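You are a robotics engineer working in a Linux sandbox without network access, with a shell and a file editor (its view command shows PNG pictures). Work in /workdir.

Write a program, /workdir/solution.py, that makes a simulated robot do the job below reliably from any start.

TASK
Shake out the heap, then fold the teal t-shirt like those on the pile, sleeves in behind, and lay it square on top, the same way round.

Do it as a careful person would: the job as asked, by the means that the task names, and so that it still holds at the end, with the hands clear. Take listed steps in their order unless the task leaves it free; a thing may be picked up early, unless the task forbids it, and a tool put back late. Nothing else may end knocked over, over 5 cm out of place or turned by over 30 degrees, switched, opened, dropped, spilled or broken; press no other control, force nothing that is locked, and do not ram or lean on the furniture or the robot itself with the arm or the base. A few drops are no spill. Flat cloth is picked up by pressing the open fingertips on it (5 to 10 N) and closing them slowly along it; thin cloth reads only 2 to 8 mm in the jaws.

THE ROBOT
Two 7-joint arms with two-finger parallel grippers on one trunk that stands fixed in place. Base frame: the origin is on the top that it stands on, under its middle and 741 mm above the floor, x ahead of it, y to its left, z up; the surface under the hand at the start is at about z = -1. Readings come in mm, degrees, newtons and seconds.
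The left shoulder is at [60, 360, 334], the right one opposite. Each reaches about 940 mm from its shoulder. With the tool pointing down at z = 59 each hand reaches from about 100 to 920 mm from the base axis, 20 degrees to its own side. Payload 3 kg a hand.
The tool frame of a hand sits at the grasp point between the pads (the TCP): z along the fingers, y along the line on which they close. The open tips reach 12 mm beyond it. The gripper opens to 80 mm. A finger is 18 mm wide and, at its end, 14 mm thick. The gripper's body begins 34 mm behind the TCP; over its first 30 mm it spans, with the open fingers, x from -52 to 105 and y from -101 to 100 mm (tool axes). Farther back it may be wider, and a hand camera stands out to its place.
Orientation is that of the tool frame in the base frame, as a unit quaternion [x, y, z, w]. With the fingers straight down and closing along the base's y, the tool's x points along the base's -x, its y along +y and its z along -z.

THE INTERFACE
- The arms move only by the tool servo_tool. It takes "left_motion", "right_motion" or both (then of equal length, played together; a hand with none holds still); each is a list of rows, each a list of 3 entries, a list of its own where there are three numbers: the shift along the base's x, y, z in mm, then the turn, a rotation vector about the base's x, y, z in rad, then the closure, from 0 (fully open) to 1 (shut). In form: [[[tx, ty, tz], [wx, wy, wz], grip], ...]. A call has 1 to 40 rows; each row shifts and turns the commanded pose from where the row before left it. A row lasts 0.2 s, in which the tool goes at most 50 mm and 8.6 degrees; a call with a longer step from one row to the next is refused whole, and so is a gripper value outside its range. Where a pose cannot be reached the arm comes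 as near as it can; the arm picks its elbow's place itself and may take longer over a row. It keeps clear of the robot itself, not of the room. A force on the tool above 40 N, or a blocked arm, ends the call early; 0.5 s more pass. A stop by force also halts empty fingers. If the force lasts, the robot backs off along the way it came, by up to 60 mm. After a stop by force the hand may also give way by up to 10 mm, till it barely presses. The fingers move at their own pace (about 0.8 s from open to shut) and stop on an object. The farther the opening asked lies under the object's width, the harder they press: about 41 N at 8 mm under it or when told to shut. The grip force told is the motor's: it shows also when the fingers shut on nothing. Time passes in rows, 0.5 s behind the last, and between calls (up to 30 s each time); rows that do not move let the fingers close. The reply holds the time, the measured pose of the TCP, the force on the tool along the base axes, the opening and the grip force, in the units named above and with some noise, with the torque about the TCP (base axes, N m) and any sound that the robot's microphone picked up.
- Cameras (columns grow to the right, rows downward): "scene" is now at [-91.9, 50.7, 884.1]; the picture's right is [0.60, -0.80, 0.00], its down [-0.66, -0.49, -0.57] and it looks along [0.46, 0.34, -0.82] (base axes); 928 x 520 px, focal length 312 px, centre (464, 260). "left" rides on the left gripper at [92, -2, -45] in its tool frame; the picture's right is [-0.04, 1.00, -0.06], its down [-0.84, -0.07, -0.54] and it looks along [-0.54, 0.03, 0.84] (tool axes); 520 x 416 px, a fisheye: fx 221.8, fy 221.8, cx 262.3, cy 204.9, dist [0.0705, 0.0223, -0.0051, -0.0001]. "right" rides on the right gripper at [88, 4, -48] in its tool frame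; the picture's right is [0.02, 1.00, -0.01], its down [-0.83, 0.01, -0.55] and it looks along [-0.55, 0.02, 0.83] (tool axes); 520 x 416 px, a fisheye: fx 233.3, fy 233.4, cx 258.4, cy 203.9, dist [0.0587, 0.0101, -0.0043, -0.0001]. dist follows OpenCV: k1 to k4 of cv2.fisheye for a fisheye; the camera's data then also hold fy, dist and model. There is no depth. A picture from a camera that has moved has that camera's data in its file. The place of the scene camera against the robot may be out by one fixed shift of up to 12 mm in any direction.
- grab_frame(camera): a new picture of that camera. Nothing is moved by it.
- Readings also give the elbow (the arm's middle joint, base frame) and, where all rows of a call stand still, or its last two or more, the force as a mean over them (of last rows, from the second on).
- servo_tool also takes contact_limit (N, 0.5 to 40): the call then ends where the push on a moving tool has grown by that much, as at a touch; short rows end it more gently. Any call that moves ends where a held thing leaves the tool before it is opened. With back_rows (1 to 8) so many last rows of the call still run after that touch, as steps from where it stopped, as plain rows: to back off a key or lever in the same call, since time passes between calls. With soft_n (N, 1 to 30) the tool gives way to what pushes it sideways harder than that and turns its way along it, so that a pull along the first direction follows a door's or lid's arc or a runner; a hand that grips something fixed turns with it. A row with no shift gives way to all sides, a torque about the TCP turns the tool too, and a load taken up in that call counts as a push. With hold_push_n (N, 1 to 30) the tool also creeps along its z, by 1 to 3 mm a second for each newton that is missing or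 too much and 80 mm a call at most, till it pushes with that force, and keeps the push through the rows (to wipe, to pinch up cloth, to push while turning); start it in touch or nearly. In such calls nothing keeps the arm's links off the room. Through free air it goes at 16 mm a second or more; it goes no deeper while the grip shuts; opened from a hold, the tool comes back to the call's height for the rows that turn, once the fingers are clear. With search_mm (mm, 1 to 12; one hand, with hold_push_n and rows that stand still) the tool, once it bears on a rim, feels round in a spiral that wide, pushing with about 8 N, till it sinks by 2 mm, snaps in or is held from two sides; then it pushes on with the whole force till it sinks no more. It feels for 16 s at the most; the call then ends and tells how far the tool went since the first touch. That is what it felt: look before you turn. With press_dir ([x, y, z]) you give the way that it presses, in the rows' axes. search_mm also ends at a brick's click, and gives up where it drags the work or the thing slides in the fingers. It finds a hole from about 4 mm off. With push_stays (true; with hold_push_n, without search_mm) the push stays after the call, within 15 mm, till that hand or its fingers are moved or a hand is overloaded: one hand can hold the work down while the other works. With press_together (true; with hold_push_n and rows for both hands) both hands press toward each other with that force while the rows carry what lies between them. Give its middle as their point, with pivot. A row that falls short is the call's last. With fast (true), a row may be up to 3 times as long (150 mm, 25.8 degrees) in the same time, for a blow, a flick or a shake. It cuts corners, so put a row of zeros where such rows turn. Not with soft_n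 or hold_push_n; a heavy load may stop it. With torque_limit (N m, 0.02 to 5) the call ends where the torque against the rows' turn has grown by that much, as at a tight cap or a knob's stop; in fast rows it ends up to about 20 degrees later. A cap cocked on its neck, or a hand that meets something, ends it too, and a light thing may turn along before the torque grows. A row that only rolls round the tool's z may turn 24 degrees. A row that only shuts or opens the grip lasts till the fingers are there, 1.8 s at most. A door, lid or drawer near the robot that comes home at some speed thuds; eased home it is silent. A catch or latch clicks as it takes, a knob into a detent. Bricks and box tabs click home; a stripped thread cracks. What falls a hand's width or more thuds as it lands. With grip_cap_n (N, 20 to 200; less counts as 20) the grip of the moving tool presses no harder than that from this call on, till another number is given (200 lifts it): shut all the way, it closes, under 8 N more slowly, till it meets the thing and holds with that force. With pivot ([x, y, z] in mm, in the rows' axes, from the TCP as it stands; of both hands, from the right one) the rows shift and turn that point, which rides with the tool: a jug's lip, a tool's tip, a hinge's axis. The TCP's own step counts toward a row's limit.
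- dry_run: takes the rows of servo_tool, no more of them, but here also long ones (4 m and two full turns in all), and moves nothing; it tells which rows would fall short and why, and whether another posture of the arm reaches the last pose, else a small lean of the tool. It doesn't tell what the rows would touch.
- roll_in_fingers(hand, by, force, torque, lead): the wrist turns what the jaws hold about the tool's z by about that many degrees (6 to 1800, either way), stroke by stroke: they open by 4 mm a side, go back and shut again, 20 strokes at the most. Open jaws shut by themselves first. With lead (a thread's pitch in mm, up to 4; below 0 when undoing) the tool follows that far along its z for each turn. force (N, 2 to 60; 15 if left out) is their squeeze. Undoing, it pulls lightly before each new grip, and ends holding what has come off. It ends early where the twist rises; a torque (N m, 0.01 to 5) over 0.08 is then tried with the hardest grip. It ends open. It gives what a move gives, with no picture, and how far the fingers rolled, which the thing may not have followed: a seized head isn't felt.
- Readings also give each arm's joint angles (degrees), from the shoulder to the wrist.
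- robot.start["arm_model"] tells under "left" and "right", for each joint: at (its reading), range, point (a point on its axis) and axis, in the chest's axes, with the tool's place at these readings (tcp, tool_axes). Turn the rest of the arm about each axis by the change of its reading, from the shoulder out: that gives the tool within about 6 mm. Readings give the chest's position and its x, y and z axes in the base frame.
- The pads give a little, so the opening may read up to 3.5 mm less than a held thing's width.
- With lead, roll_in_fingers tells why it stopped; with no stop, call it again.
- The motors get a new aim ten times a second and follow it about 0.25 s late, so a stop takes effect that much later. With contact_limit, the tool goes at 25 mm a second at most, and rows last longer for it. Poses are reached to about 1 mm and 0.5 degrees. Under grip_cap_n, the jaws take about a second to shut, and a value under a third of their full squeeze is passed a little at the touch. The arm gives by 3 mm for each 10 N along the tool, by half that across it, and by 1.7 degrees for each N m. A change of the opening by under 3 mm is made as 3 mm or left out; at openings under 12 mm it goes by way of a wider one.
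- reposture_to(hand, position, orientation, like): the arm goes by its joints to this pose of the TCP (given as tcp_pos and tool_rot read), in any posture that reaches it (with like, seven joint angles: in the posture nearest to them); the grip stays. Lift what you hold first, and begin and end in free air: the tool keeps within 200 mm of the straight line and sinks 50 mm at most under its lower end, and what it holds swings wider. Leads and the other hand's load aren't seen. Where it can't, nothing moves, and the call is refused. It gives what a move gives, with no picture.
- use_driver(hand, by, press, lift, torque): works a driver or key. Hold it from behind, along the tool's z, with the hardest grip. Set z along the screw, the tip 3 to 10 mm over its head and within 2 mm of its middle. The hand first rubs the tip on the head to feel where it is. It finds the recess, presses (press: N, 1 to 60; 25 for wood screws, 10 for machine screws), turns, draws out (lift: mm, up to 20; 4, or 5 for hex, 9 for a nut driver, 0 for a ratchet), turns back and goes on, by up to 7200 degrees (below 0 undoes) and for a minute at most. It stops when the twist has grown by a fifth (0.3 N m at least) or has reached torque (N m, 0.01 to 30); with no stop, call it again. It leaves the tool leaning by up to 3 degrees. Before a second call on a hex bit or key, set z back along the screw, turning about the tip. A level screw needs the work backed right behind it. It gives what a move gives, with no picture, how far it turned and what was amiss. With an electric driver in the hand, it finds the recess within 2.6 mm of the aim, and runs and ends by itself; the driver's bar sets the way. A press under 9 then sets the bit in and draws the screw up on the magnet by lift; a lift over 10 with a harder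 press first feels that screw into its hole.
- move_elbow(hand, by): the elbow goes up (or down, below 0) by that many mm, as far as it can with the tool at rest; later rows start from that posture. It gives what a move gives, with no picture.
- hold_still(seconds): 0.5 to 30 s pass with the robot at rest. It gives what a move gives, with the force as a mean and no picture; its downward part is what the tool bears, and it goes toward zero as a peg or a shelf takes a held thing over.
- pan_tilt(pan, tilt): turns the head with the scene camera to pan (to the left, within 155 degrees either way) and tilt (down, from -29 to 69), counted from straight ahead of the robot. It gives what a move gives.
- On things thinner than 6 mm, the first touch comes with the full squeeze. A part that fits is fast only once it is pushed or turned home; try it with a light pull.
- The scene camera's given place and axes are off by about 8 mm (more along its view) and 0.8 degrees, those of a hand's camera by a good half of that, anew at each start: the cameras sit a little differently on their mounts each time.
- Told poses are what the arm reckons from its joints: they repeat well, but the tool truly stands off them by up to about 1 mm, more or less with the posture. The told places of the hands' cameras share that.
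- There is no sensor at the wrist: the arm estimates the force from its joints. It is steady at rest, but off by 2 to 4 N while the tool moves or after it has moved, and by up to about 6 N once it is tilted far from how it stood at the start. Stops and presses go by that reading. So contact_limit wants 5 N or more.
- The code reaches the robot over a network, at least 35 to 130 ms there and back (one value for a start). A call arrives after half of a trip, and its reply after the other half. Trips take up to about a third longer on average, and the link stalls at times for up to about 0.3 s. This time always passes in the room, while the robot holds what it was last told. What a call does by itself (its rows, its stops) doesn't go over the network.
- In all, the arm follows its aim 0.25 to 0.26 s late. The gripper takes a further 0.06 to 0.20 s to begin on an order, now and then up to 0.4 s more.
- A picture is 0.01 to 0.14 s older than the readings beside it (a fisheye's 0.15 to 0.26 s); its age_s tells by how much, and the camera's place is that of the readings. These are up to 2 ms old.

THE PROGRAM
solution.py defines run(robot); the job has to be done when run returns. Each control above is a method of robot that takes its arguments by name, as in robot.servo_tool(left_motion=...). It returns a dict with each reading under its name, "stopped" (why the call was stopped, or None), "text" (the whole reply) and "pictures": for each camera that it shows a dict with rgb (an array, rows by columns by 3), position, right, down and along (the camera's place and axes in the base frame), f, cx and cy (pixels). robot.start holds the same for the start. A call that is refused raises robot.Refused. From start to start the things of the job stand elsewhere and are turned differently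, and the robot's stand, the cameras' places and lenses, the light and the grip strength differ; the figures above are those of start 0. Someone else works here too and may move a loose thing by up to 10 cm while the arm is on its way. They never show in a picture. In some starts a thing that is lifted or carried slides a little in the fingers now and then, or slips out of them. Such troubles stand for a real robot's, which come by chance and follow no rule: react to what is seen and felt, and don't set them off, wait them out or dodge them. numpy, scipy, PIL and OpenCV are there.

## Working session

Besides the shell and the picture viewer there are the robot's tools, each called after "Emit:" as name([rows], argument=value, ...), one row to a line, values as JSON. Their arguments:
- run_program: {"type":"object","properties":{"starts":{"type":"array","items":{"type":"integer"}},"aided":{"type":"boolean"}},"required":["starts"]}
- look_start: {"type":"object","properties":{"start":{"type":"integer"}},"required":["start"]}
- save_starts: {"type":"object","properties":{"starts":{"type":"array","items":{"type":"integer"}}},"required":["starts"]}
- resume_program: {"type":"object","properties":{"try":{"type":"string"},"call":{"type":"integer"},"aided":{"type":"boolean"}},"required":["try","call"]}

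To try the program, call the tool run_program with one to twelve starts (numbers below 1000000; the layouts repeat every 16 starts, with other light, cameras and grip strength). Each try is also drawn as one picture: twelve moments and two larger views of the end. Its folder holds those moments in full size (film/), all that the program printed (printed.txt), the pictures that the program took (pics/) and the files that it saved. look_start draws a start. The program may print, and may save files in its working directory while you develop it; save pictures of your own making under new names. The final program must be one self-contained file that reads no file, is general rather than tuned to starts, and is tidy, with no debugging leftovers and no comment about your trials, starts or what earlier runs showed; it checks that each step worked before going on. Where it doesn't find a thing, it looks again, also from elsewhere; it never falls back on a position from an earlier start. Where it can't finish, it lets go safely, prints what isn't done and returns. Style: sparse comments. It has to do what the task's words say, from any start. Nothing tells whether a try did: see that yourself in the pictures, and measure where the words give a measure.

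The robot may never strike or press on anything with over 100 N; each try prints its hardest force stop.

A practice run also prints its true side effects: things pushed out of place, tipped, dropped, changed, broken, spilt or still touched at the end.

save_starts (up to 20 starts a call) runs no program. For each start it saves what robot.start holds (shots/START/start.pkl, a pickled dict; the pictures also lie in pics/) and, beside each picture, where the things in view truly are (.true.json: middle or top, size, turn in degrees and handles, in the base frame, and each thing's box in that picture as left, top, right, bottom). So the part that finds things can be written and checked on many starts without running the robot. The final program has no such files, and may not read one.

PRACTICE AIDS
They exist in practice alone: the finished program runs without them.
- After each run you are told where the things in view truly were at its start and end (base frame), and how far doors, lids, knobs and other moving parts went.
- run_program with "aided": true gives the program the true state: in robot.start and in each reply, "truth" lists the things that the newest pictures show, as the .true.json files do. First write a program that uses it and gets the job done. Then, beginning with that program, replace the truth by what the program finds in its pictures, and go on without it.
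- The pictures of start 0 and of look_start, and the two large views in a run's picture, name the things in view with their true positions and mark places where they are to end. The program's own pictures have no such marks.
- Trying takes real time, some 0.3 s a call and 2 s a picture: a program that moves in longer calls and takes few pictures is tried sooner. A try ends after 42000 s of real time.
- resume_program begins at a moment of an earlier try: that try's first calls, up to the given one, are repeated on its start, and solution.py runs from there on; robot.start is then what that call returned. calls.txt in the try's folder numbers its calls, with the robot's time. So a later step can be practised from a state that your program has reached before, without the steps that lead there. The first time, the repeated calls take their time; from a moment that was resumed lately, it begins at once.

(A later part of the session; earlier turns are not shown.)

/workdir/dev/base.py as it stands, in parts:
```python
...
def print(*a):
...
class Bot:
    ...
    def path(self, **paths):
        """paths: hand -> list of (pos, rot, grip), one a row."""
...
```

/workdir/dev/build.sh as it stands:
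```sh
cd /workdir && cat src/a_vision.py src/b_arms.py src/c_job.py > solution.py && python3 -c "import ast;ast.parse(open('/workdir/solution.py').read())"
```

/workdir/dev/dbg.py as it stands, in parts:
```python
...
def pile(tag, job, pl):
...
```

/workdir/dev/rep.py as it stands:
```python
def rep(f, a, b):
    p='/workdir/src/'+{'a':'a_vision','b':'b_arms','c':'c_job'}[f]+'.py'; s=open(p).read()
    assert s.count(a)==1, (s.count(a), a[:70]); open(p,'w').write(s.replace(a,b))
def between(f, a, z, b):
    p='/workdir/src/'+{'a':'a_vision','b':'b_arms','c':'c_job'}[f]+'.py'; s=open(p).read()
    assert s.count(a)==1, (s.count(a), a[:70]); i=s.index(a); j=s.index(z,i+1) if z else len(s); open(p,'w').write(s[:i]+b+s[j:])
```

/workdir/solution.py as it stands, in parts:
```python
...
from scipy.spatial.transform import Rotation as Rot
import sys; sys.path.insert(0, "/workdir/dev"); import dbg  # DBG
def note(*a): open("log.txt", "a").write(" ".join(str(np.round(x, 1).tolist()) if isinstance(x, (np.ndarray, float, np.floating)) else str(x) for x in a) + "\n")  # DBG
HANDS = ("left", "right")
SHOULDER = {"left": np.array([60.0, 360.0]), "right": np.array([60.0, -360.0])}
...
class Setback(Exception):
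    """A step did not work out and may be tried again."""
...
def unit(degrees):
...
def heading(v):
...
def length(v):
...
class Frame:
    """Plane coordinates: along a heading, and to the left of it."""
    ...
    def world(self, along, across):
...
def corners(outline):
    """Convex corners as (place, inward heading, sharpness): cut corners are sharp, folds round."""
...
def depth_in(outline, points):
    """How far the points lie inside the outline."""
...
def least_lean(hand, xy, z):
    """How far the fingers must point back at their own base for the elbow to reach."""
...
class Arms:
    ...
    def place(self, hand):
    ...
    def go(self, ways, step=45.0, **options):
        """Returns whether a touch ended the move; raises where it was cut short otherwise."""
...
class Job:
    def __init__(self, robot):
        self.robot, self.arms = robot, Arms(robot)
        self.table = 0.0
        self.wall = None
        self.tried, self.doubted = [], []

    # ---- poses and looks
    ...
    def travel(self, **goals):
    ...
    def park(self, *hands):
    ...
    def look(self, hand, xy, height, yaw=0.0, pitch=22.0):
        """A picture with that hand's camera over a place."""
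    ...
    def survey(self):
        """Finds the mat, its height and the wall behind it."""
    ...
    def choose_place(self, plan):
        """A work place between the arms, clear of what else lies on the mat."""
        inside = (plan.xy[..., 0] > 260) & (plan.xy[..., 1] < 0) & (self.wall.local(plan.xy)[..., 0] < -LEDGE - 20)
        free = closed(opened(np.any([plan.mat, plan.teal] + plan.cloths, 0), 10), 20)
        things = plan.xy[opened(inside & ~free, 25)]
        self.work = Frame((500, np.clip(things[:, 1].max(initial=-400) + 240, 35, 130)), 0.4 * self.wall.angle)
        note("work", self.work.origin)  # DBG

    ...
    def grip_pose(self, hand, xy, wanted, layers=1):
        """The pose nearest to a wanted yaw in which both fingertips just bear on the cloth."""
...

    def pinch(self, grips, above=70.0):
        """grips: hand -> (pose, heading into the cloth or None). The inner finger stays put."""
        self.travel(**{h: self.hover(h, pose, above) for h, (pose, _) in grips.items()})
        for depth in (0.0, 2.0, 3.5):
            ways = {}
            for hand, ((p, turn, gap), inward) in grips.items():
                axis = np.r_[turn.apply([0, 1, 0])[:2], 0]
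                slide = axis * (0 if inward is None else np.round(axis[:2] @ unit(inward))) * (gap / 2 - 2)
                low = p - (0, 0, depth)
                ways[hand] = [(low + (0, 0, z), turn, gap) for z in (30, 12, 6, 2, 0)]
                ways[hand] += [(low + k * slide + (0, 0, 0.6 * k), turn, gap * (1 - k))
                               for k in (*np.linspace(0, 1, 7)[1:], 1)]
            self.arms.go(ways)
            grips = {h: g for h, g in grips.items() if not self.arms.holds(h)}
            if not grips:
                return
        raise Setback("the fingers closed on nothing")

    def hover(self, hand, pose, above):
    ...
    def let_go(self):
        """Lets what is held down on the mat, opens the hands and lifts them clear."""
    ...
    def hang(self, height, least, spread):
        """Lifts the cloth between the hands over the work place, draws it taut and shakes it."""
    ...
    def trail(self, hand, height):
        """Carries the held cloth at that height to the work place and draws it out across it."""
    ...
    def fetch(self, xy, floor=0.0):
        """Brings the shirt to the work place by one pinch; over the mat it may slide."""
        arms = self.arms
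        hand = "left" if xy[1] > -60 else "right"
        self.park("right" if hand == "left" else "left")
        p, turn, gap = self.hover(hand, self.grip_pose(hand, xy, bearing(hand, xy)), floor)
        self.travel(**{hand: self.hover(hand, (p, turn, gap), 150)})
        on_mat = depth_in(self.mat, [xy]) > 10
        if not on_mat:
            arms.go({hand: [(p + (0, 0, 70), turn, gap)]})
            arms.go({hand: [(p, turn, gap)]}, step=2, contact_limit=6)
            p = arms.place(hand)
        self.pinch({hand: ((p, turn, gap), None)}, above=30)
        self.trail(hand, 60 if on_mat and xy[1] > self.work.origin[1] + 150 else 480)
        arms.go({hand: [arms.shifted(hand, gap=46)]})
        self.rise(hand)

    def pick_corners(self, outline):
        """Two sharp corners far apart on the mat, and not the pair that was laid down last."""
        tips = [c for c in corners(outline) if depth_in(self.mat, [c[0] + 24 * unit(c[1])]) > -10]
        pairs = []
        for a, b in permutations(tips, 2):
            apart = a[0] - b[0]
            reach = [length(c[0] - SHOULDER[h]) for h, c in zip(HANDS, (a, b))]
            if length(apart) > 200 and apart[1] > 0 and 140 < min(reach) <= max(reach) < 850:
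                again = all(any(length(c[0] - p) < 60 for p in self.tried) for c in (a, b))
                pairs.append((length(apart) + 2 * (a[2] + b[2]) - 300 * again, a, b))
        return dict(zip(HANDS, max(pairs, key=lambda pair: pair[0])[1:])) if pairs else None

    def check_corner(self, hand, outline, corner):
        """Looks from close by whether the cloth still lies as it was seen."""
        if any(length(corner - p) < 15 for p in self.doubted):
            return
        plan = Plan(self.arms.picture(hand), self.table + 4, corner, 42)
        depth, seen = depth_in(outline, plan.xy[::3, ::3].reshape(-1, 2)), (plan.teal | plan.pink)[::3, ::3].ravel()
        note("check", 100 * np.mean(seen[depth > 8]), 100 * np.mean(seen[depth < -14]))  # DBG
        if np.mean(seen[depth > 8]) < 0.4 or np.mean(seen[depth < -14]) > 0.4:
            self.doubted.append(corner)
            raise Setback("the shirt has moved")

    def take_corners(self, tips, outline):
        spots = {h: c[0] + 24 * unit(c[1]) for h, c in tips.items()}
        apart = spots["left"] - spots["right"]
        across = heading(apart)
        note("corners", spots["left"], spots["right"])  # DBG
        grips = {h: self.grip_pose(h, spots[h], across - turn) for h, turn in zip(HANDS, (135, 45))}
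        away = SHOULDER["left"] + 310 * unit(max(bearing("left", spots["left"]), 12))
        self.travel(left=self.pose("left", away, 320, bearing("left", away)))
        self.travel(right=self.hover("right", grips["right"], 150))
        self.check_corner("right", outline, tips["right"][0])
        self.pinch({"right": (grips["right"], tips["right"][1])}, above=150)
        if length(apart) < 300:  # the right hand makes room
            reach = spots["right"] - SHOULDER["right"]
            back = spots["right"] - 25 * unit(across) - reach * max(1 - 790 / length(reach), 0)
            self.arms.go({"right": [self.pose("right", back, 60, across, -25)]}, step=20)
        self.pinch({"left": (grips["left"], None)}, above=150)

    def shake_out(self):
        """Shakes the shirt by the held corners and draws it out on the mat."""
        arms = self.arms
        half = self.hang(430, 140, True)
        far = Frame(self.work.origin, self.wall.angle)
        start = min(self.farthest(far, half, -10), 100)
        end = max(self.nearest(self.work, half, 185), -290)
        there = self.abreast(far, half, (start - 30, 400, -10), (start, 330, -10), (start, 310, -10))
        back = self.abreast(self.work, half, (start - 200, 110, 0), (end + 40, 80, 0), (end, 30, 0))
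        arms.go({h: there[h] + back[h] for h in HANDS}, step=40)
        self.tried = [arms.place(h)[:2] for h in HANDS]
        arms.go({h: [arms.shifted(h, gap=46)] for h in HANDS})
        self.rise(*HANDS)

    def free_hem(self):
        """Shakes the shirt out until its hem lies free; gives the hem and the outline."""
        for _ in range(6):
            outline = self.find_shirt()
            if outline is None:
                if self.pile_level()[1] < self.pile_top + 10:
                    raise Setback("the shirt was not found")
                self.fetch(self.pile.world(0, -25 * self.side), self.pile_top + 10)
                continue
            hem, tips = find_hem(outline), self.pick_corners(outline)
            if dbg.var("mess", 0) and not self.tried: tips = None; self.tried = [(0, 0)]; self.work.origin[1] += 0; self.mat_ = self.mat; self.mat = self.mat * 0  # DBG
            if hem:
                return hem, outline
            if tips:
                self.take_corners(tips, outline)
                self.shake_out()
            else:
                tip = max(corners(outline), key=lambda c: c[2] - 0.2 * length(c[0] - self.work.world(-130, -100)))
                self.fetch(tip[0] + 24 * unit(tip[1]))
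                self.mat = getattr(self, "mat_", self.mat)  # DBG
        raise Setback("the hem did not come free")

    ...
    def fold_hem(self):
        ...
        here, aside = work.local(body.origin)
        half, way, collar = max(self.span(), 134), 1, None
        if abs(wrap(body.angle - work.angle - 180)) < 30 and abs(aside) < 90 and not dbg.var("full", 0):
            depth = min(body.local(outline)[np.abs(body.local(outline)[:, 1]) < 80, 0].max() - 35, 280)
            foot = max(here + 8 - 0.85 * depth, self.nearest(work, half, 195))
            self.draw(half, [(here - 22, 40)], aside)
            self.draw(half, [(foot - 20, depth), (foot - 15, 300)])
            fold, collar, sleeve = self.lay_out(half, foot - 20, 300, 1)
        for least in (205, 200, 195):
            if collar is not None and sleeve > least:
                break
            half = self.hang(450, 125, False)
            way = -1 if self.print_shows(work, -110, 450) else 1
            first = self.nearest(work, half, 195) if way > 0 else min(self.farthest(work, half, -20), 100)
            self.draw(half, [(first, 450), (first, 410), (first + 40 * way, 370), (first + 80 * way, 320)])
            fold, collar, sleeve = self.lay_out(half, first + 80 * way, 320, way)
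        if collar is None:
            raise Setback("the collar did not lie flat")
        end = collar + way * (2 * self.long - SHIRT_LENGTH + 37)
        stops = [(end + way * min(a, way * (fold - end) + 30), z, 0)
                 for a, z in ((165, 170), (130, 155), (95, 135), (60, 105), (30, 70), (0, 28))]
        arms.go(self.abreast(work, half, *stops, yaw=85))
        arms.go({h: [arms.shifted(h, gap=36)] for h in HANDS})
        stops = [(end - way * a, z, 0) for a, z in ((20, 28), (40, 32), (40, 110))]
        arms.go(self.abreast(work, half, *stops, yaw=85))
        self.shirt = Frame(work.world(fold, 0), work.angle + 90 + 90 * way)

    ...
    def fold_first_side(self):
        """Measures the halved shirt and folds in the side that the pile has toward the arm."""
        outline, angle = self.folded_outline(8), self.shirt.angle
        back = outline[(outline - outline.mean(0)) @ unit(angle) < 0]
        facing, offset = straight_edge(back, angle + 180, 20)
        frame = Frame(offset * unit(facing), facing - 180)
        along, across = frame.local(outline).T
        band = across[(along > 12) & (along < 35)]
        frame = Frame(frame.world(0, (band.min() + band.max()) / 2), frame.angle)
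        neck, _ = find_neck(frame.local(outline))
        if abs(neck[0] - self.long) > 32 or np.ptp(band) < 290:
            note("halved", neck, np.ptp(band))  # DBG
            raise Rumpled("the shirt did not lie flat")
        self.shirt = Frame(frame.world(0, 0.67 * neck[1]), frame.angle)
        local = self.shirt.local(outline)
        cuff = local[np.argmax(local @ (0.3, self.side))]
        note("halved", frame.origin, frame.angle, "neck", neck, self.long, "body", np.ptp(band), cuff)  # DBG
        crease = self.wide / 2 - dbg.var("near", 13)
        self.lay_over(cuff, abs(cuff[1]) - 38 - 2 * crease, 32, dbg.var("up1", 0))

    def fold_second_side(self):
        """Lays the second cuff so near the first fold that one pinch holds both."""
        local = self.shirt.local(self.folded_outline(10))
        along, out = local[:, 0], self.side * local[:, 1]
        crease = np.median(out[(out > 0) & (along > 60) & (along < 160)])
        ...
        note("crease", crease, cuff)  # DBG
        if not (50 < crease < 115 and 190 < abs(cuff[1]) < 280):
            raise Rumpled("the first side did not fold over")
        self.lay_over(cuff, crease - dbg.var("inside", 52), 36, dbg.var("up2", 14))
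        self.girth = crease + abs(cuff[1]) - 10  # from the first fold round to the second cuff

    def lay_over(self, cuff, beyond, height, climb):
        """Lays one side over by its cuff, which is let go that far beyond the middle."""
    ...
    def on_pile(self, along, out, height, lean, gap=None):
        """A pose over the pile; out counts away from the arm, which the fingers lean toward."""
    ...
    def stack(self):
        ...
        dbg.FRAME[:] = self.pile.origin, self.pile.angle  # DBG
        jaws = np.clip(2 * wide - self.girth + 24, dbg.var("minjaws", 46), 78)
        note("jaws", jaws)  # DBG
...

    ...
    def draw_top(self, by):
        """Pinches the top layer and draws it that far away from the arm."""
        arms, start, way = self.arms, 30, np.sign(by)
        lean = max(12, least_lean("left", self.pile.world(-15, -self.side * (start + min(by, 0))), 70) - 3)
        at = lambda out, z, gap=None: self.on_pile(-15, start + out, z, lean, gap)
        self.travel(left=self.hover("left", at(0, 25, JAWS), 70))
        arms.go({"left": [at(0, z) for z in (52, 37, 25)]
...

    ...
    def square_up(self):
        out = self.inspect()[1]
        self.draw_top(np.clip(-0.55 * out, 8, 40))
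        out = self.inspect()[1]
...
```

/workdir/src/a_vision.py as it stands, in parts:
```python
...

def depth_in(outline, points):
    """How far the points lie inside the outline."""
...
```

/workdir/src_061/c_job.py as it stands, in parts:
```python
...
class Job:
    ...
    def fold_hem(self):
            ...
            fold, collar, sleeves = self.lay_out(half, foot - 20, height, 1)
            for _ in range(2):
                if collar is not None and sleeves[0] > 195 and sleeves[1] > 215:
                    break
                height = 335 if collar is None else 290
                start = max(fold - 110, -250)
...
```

View /workdir/runs/061_start68/film.png

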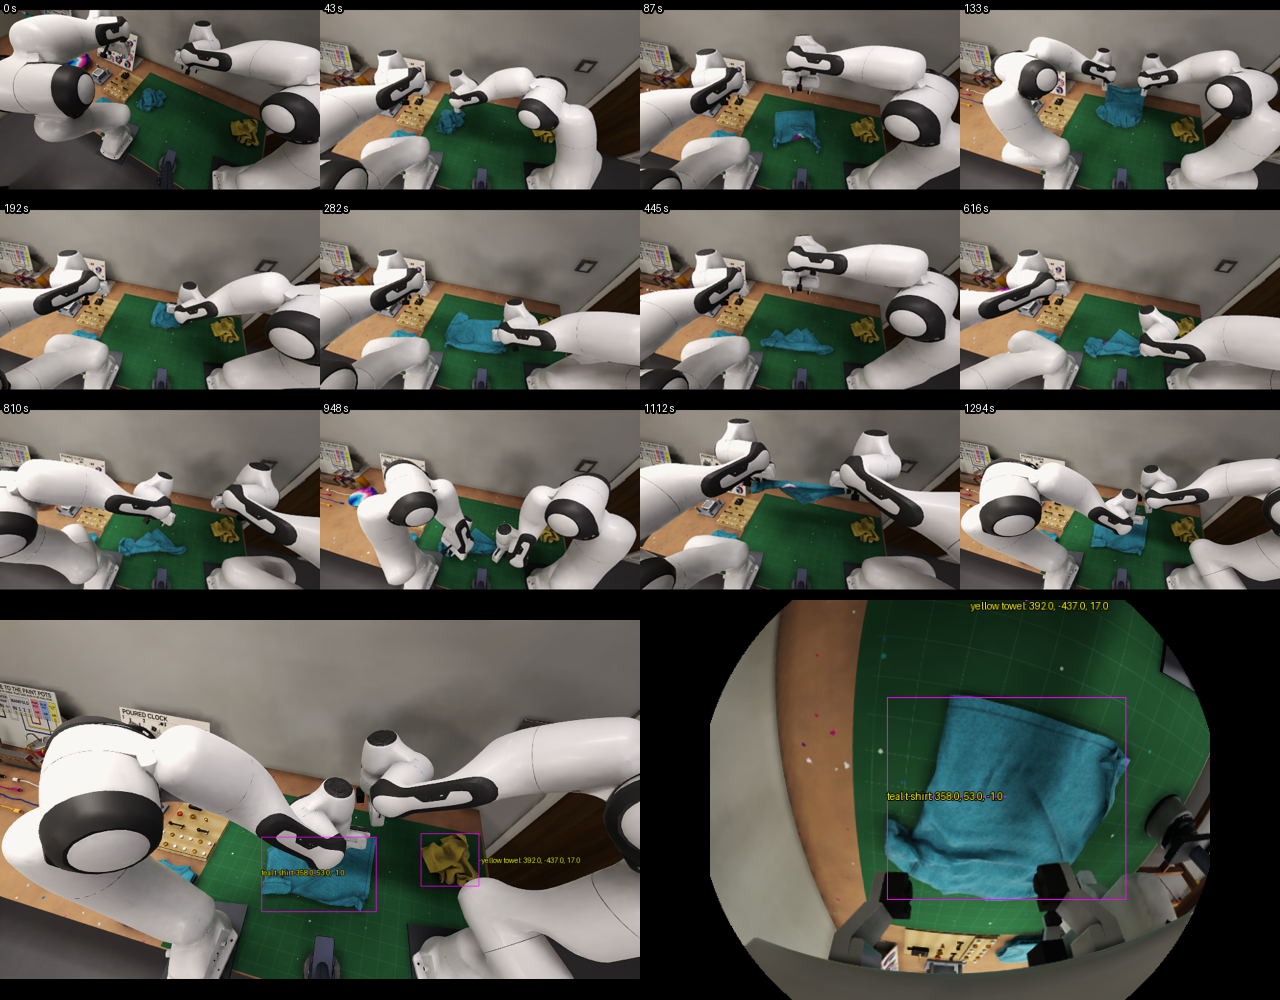

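```bash
cd /workdir && cat > /tmp/e3.py <<'EOF'
import sys; sys.path.insert(0,'/workdir/dev')
from rep import *
rep('c','.max(initial=-400) + 240, 35, 130)','.max(initial=-400) + 275, 35, 140)')
rep('c','''        self.tried, self.doubted = [], []
''','''        self.tried, self.doubted = [], []  # pairs of corners, and single ones
''')
between('c','    def pick_corners(self, outline):','    def check_corner','''    def times_tried(self, pair):
        return sum(all(length(np.array(old) - c).min() < 90 for c in pair) for old in self.tried)

    def pick_corners(self, outline):
        """Two sharp corners far apart on the mat, and not a pair that was of no use."""
        tips = [c for c in corners(outline) if depth_in(self.mat, [c[0] + 24 * unit(c[1])]) > -10]
        pairs = []
        for a, b in permutations(tips, 2):
            apart = a[0] - b[0]
            reach = [length(c[0] - SHOULDER[h]) for h, c in zip(HANDS, (a, b))]
            if length(apart) > 200 and apart[1] > 0 and 140 < min(reach) <= max(reach) < 850:
                if self.times_tried((a[0], b[0])) < 3:
                    pairs.append((length(apart) + 2 * (a[2] + b[2]), a, b))
        return dict(zip(HANDS, max(pairs, key=lambda pair: pair[0])[1:])) if pairs else None

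''')
rep('c','''        self.tried = [arms.place(h)[:2] for h in HANDS]
''','''        self.tried = 3 * [[self.work.world(end, side * (half + 20)) for side in (1, -1)]]
''')
rep('c','''            if dbg.var("mess", 0) and not self.tried: tips = None; self.tried = [(0, 0)]; self.work.origin[1] += 0; self.mat_ = self.mat; self.mat = self.mat * 0  # DBG
            if hem:
                return hem, outline
            if tips:
''','''            if dbg.var("mess", 0) and not hasattr(self, "mat_"): tips = None; self.mat_ = self.mat; self.mat = self.mat * 0  # DBG
            if hem and self.times_tried(hem) < 2:
                self.tried.append(hem)
                return hem, outline
            if tips:
                self.tried.append([c[0] for c in tips.values()])
''')
rep('c','''        self.trail(hand, 60 if on_mat and xy[1] > self.work.origin[1] + 150 else 480)
''','''        self.trail(hand, 60 if on_mat and xy[1] > self.work.origin[1] + 150 else 480)
        self.tried = []
''')
rep('c','''            back = spots["right"] - 25 * unit(across) - reach''','''            back = spots["right"] - np.clip(240 - length(apart), 0, 25) * unit(across) - reach''')
rep('c','''        self.pinch({"left": (grips["left"], None)}, above=150)
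''','''        self.pinch({"left": (grips["left"], None)}, above=150, creep=-20 * unit(across))
''')
rep('c','''    def pinch(self, grips, above=70.0):
        """grips: hand -> (pose, heading into the cloth or None). The inner finger stays put."""
        self.travel(**{h: self.hover(h, pose, above) for h, (pose, _) in grips.items()})
        for depth in (0.0, 2.0, 3.5):
''','''    def pinch(self, grips, above=70.0, creep=(0, 0)):
        """grips: hand -> (pose, heading into the cloth or None). The inner finger stays put."""
        for hand in sorted(grips, reverse=True):
            self.travel(**{hand: self.hover(hand, grips[hand][0], above)})
        for missed in range(3):
''')
rep('c','low = p - (0, 0, depth)','low = p + missed * np.r_[creep, -1.2]')
between('c','        for least in (205, 200, 195):','            half = self.hang(450','''        for _ in range(2):
            if collar is not None and sleeve > 172:
                break
''')
rep('c','''        if collar is None:
            raise Setback("the collar did not lie flat")
''','''        if collar is None or sleeve <= 172:
            self.shake_out()
            raise Setback("the collar and sleeves did not lie flat")
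''')
rep('c','''        crease = self.wide / 2 - dbg.var("near", 13)
        self.lay_over(cuff, abs(cuff[1]) - 38 - 2 * crease, 32, dbg.var("up1", 0))
''','''        crease = self.wide / 2 - dbg.var("near", 11) + 0.25 * max(225 - abs(cuff[1]), 0)
        self.lay_over(cuff, abs(cuff[1]) - 38 - 2 * crease, 32, dbg.var("up1", 0))
''')
rep('c','190 < abs(cuff[1]) < 280','170 < abs(cuff[1]) < 280')
rep('c','''        self.lay_over(cuff, crease - dbg.var("inside", 52), 36, dbg.var("up2", 14))
''','''        beyond = abs(cuff[1]) - 38 - 2 * (self.wide - 14 - crease)
        self.lay_over(cuff, np.clip(beyond, crease - 100, crease - dbg.var("inside", 56)), 36, dbg.var("up2", 14))
''')
rep('c','dbg.var("minjaws", 46)','dbg.var("minjaws", 62)')
rep('c','''        arms, start, way = self.arms, 30, np.sign(by)
        lean = max(12, least_lean("left", self.pile.world(-15, -self.side * (start + min(by, 0))), 70) - 3)
        at = lambda out, z, gap=None: self.on_pile(-15, start + out, z, lean, gap)
''','''        arms, along, start, way = self.arms, dbg.var("along", -5), dbg.var("start", 20), np.sign(by)
        lean = max(12, least_lean("left", self.pile.world(along, -self.side * (start + min(by, 0))), 70) - 3)
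        at = lambda out, z, gap=None: self.on_pile(along, start + out, z, lean, gap)
''')
rep('c','-0.55 * out, 8, 40','-0.62 * out, 8, 44')
EOF
python3 /tmp/e3.py; echo '{}' > dev/vars.json; bash dev/build.sh; cat >> solution.py <<'EOF'

def run(robot):
    job = Job(robot); job.survey()
    for mid, ang in (((380,-100),80),((380,-100),100),((380,150),-80),((380,150),-100),((400,-50),130),((400,100),-130),((220,35),0)):
        body = Frame(mid, ang); hem=[body.world(0,155),body.world(0,-155)]
        job.park("left"); job.look("right", np.array([350.0, 50.0]), 430)
        job.work = Frame((500,35),0)
        left, right = sorted(hem, key=lambda c: -c[1])
        across = heading(left - right)
        insets = [15 * body.axes[0] - 22 * s * unit(across) for s in (1, -1)]
        try:
            g={h: job.grip_pose(h, c + inset, across - turn) for h, c, inset, turn in zip(HANDS, (left, right), insets, (180, 0))}
            for h in ("right","left"): job.travel(**{h: job.hover(h,g[h],70)})
            job.arms.go({h:[job.hover(h,g[h],15)] for h in HANDS})
            print(mid,ang,"reached")
            job.hang(450,125,False)
            print(mid,ang,"ok")
        except Setback as e:
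            print(mid,ang,e,job.arms.state["text"][:200]); job.let_go()
EOF
```

```text
(no output)
```

Emit:
run_program(starts=[80], aided=true)

```text
start 80: the program ran to its end; ended at 181 s after 83 calls; force stops 0; side effects: none; picture: runs/064_start80/film.png
truly, at the start (base frame, mm): teal t-shirt middle [365.0, 460.0, 31.0], its own corners (two of the hem, then the upper outer ends) [[289.0, 437.0, 0.0], [357.0, 462.0, 0.0], [436.0, 376.0, 0.0], [294.0, 522.0, 0.0]], the middle of its top edge [451.0, 458.0, 4.0], 21% lying open; centre cap middle [239.0, 645.0, 18.0], turned 101.0 degrees; hour marker middle [158.0, 558.0, 15.0], turned 101.0 degrees; hour hand middle [192.0, 622.0, 16.0], turned -169.0 degrees; quarter marker middle [150.0, 598.0, 15.0], turned 101.0 degrees; hour marker middle [117.0, 550.0, 15.0], turned 101.0 degrees; dial nut middle [227.0, 704.0, 16.0], turned 101.0 degrees; clock movement middle [296.0, 733.0, 31.0], turned -79.0 degrees; clock parts board middle [214.0, 671.0, 8.0], turned -79.0 degrees; hour marker middle [143.0, 637.0, 15.0], turned 101.0 degrees; quarter marker middle [109.0, 590.0, 15.0], turned 101.0 degrees; hour marker middle [135.0, 676.0, 15.0], turned 101.0 degrees; hour marker middle [101.0, 629.0, 15.0], turned 101.0 degrees; rubber washer middle [216.0, 763.0, 15.0], turned 101.0 degrees; hour marker middle [94.0, 668.0, 15.0], turned 101.0 degrees; minute hand middle [171.0, 733.0, 16.0], turned -169.0 degrees
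truly, at the end (base frame, mm): teal t-shirt middle [365.0, 460.0, 31.0], its own corners (two of the hem, then the upper outer ends) [[289.0, 437.0, 0.0], [357.0, 462.0, 0.0], [436.0, 376.0, 0.0], [294.0, 522.0, 0.0]], the middle of its top edge [451.0, 458.0, 4.0], 21% lying open
(380, -100) 80 reached
(380, -100) 80 ok
(380, -100) 100 reached
(380, -100) 100 ok
(380, 150) -80 reached
(380, 150) -80 ok
(380, 150) -100 reached
(380, 150) -100 ok
(400, -50) 130 reached
(400, -50) 130 ok
(400, 100) -130 reached
(400, 100) -130 ok
(220, 35) 0 reached
(220, 35) 0 ok
```

```bash
cd /workdir && cat > /tmp/e4.py <<'EOF'
import sys; sys.path.insert(0,'/workdir/dev')
from rep import *
rep('c','''        self.tried, self.doubted = [], []  # pairs of corners, and single ones
''','''        self.laid, self.tried = [], []  # pairs of corners
        self.doubted = []
''')
between('c','    def times_tried(self, pair):','    def pick_corners','')
rep('a','''def depth_in(outline, points):''','''def count_in(pairs, pair):
    return sum(all(length(np.array(old) - c).min() < 90 for c in pair) for old in pairs)


def depth_in(outline, points):''')
rep('c','if self.times_tried((a[0], b[0])) < 3:','if not count_in(self.laid, (a[0], b[0])) and count_in(self.tried, (a[0], b[0])) < 3:')
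rep('c','self.times_tried(hem) < 2','count_in(self.tried, hem) < 2')
rep('c','self.tried = 3 * [[self.work.world(end, side * (half + 20)) for side in (1, -1)]]','self.laid, self.tried = [[self.work.world(end, side * (half + 20)) for side in (1, -1)]], []')
rep('c','''        self.tried = []
''','''        self.laid, self.tried = [], []
''')
rep('c','''            self.shake_out()
            raise Setback("the collar and''','''            self.shake_out()
            self.tried = 2 * self.laid
            raise Setback("the collar and''')
EOF
python3 /tmp/e4.py; echo '{"setbacks":[4],"full":{"92":1,"93":1,"94":1},"mess":{"95":1,"96":1}}' > dev/vars.json; bash dev/build.sh; python3 dev/lint.py | head
```

```text
unused globals set()
Job missing set() unused {'mat_'}
```

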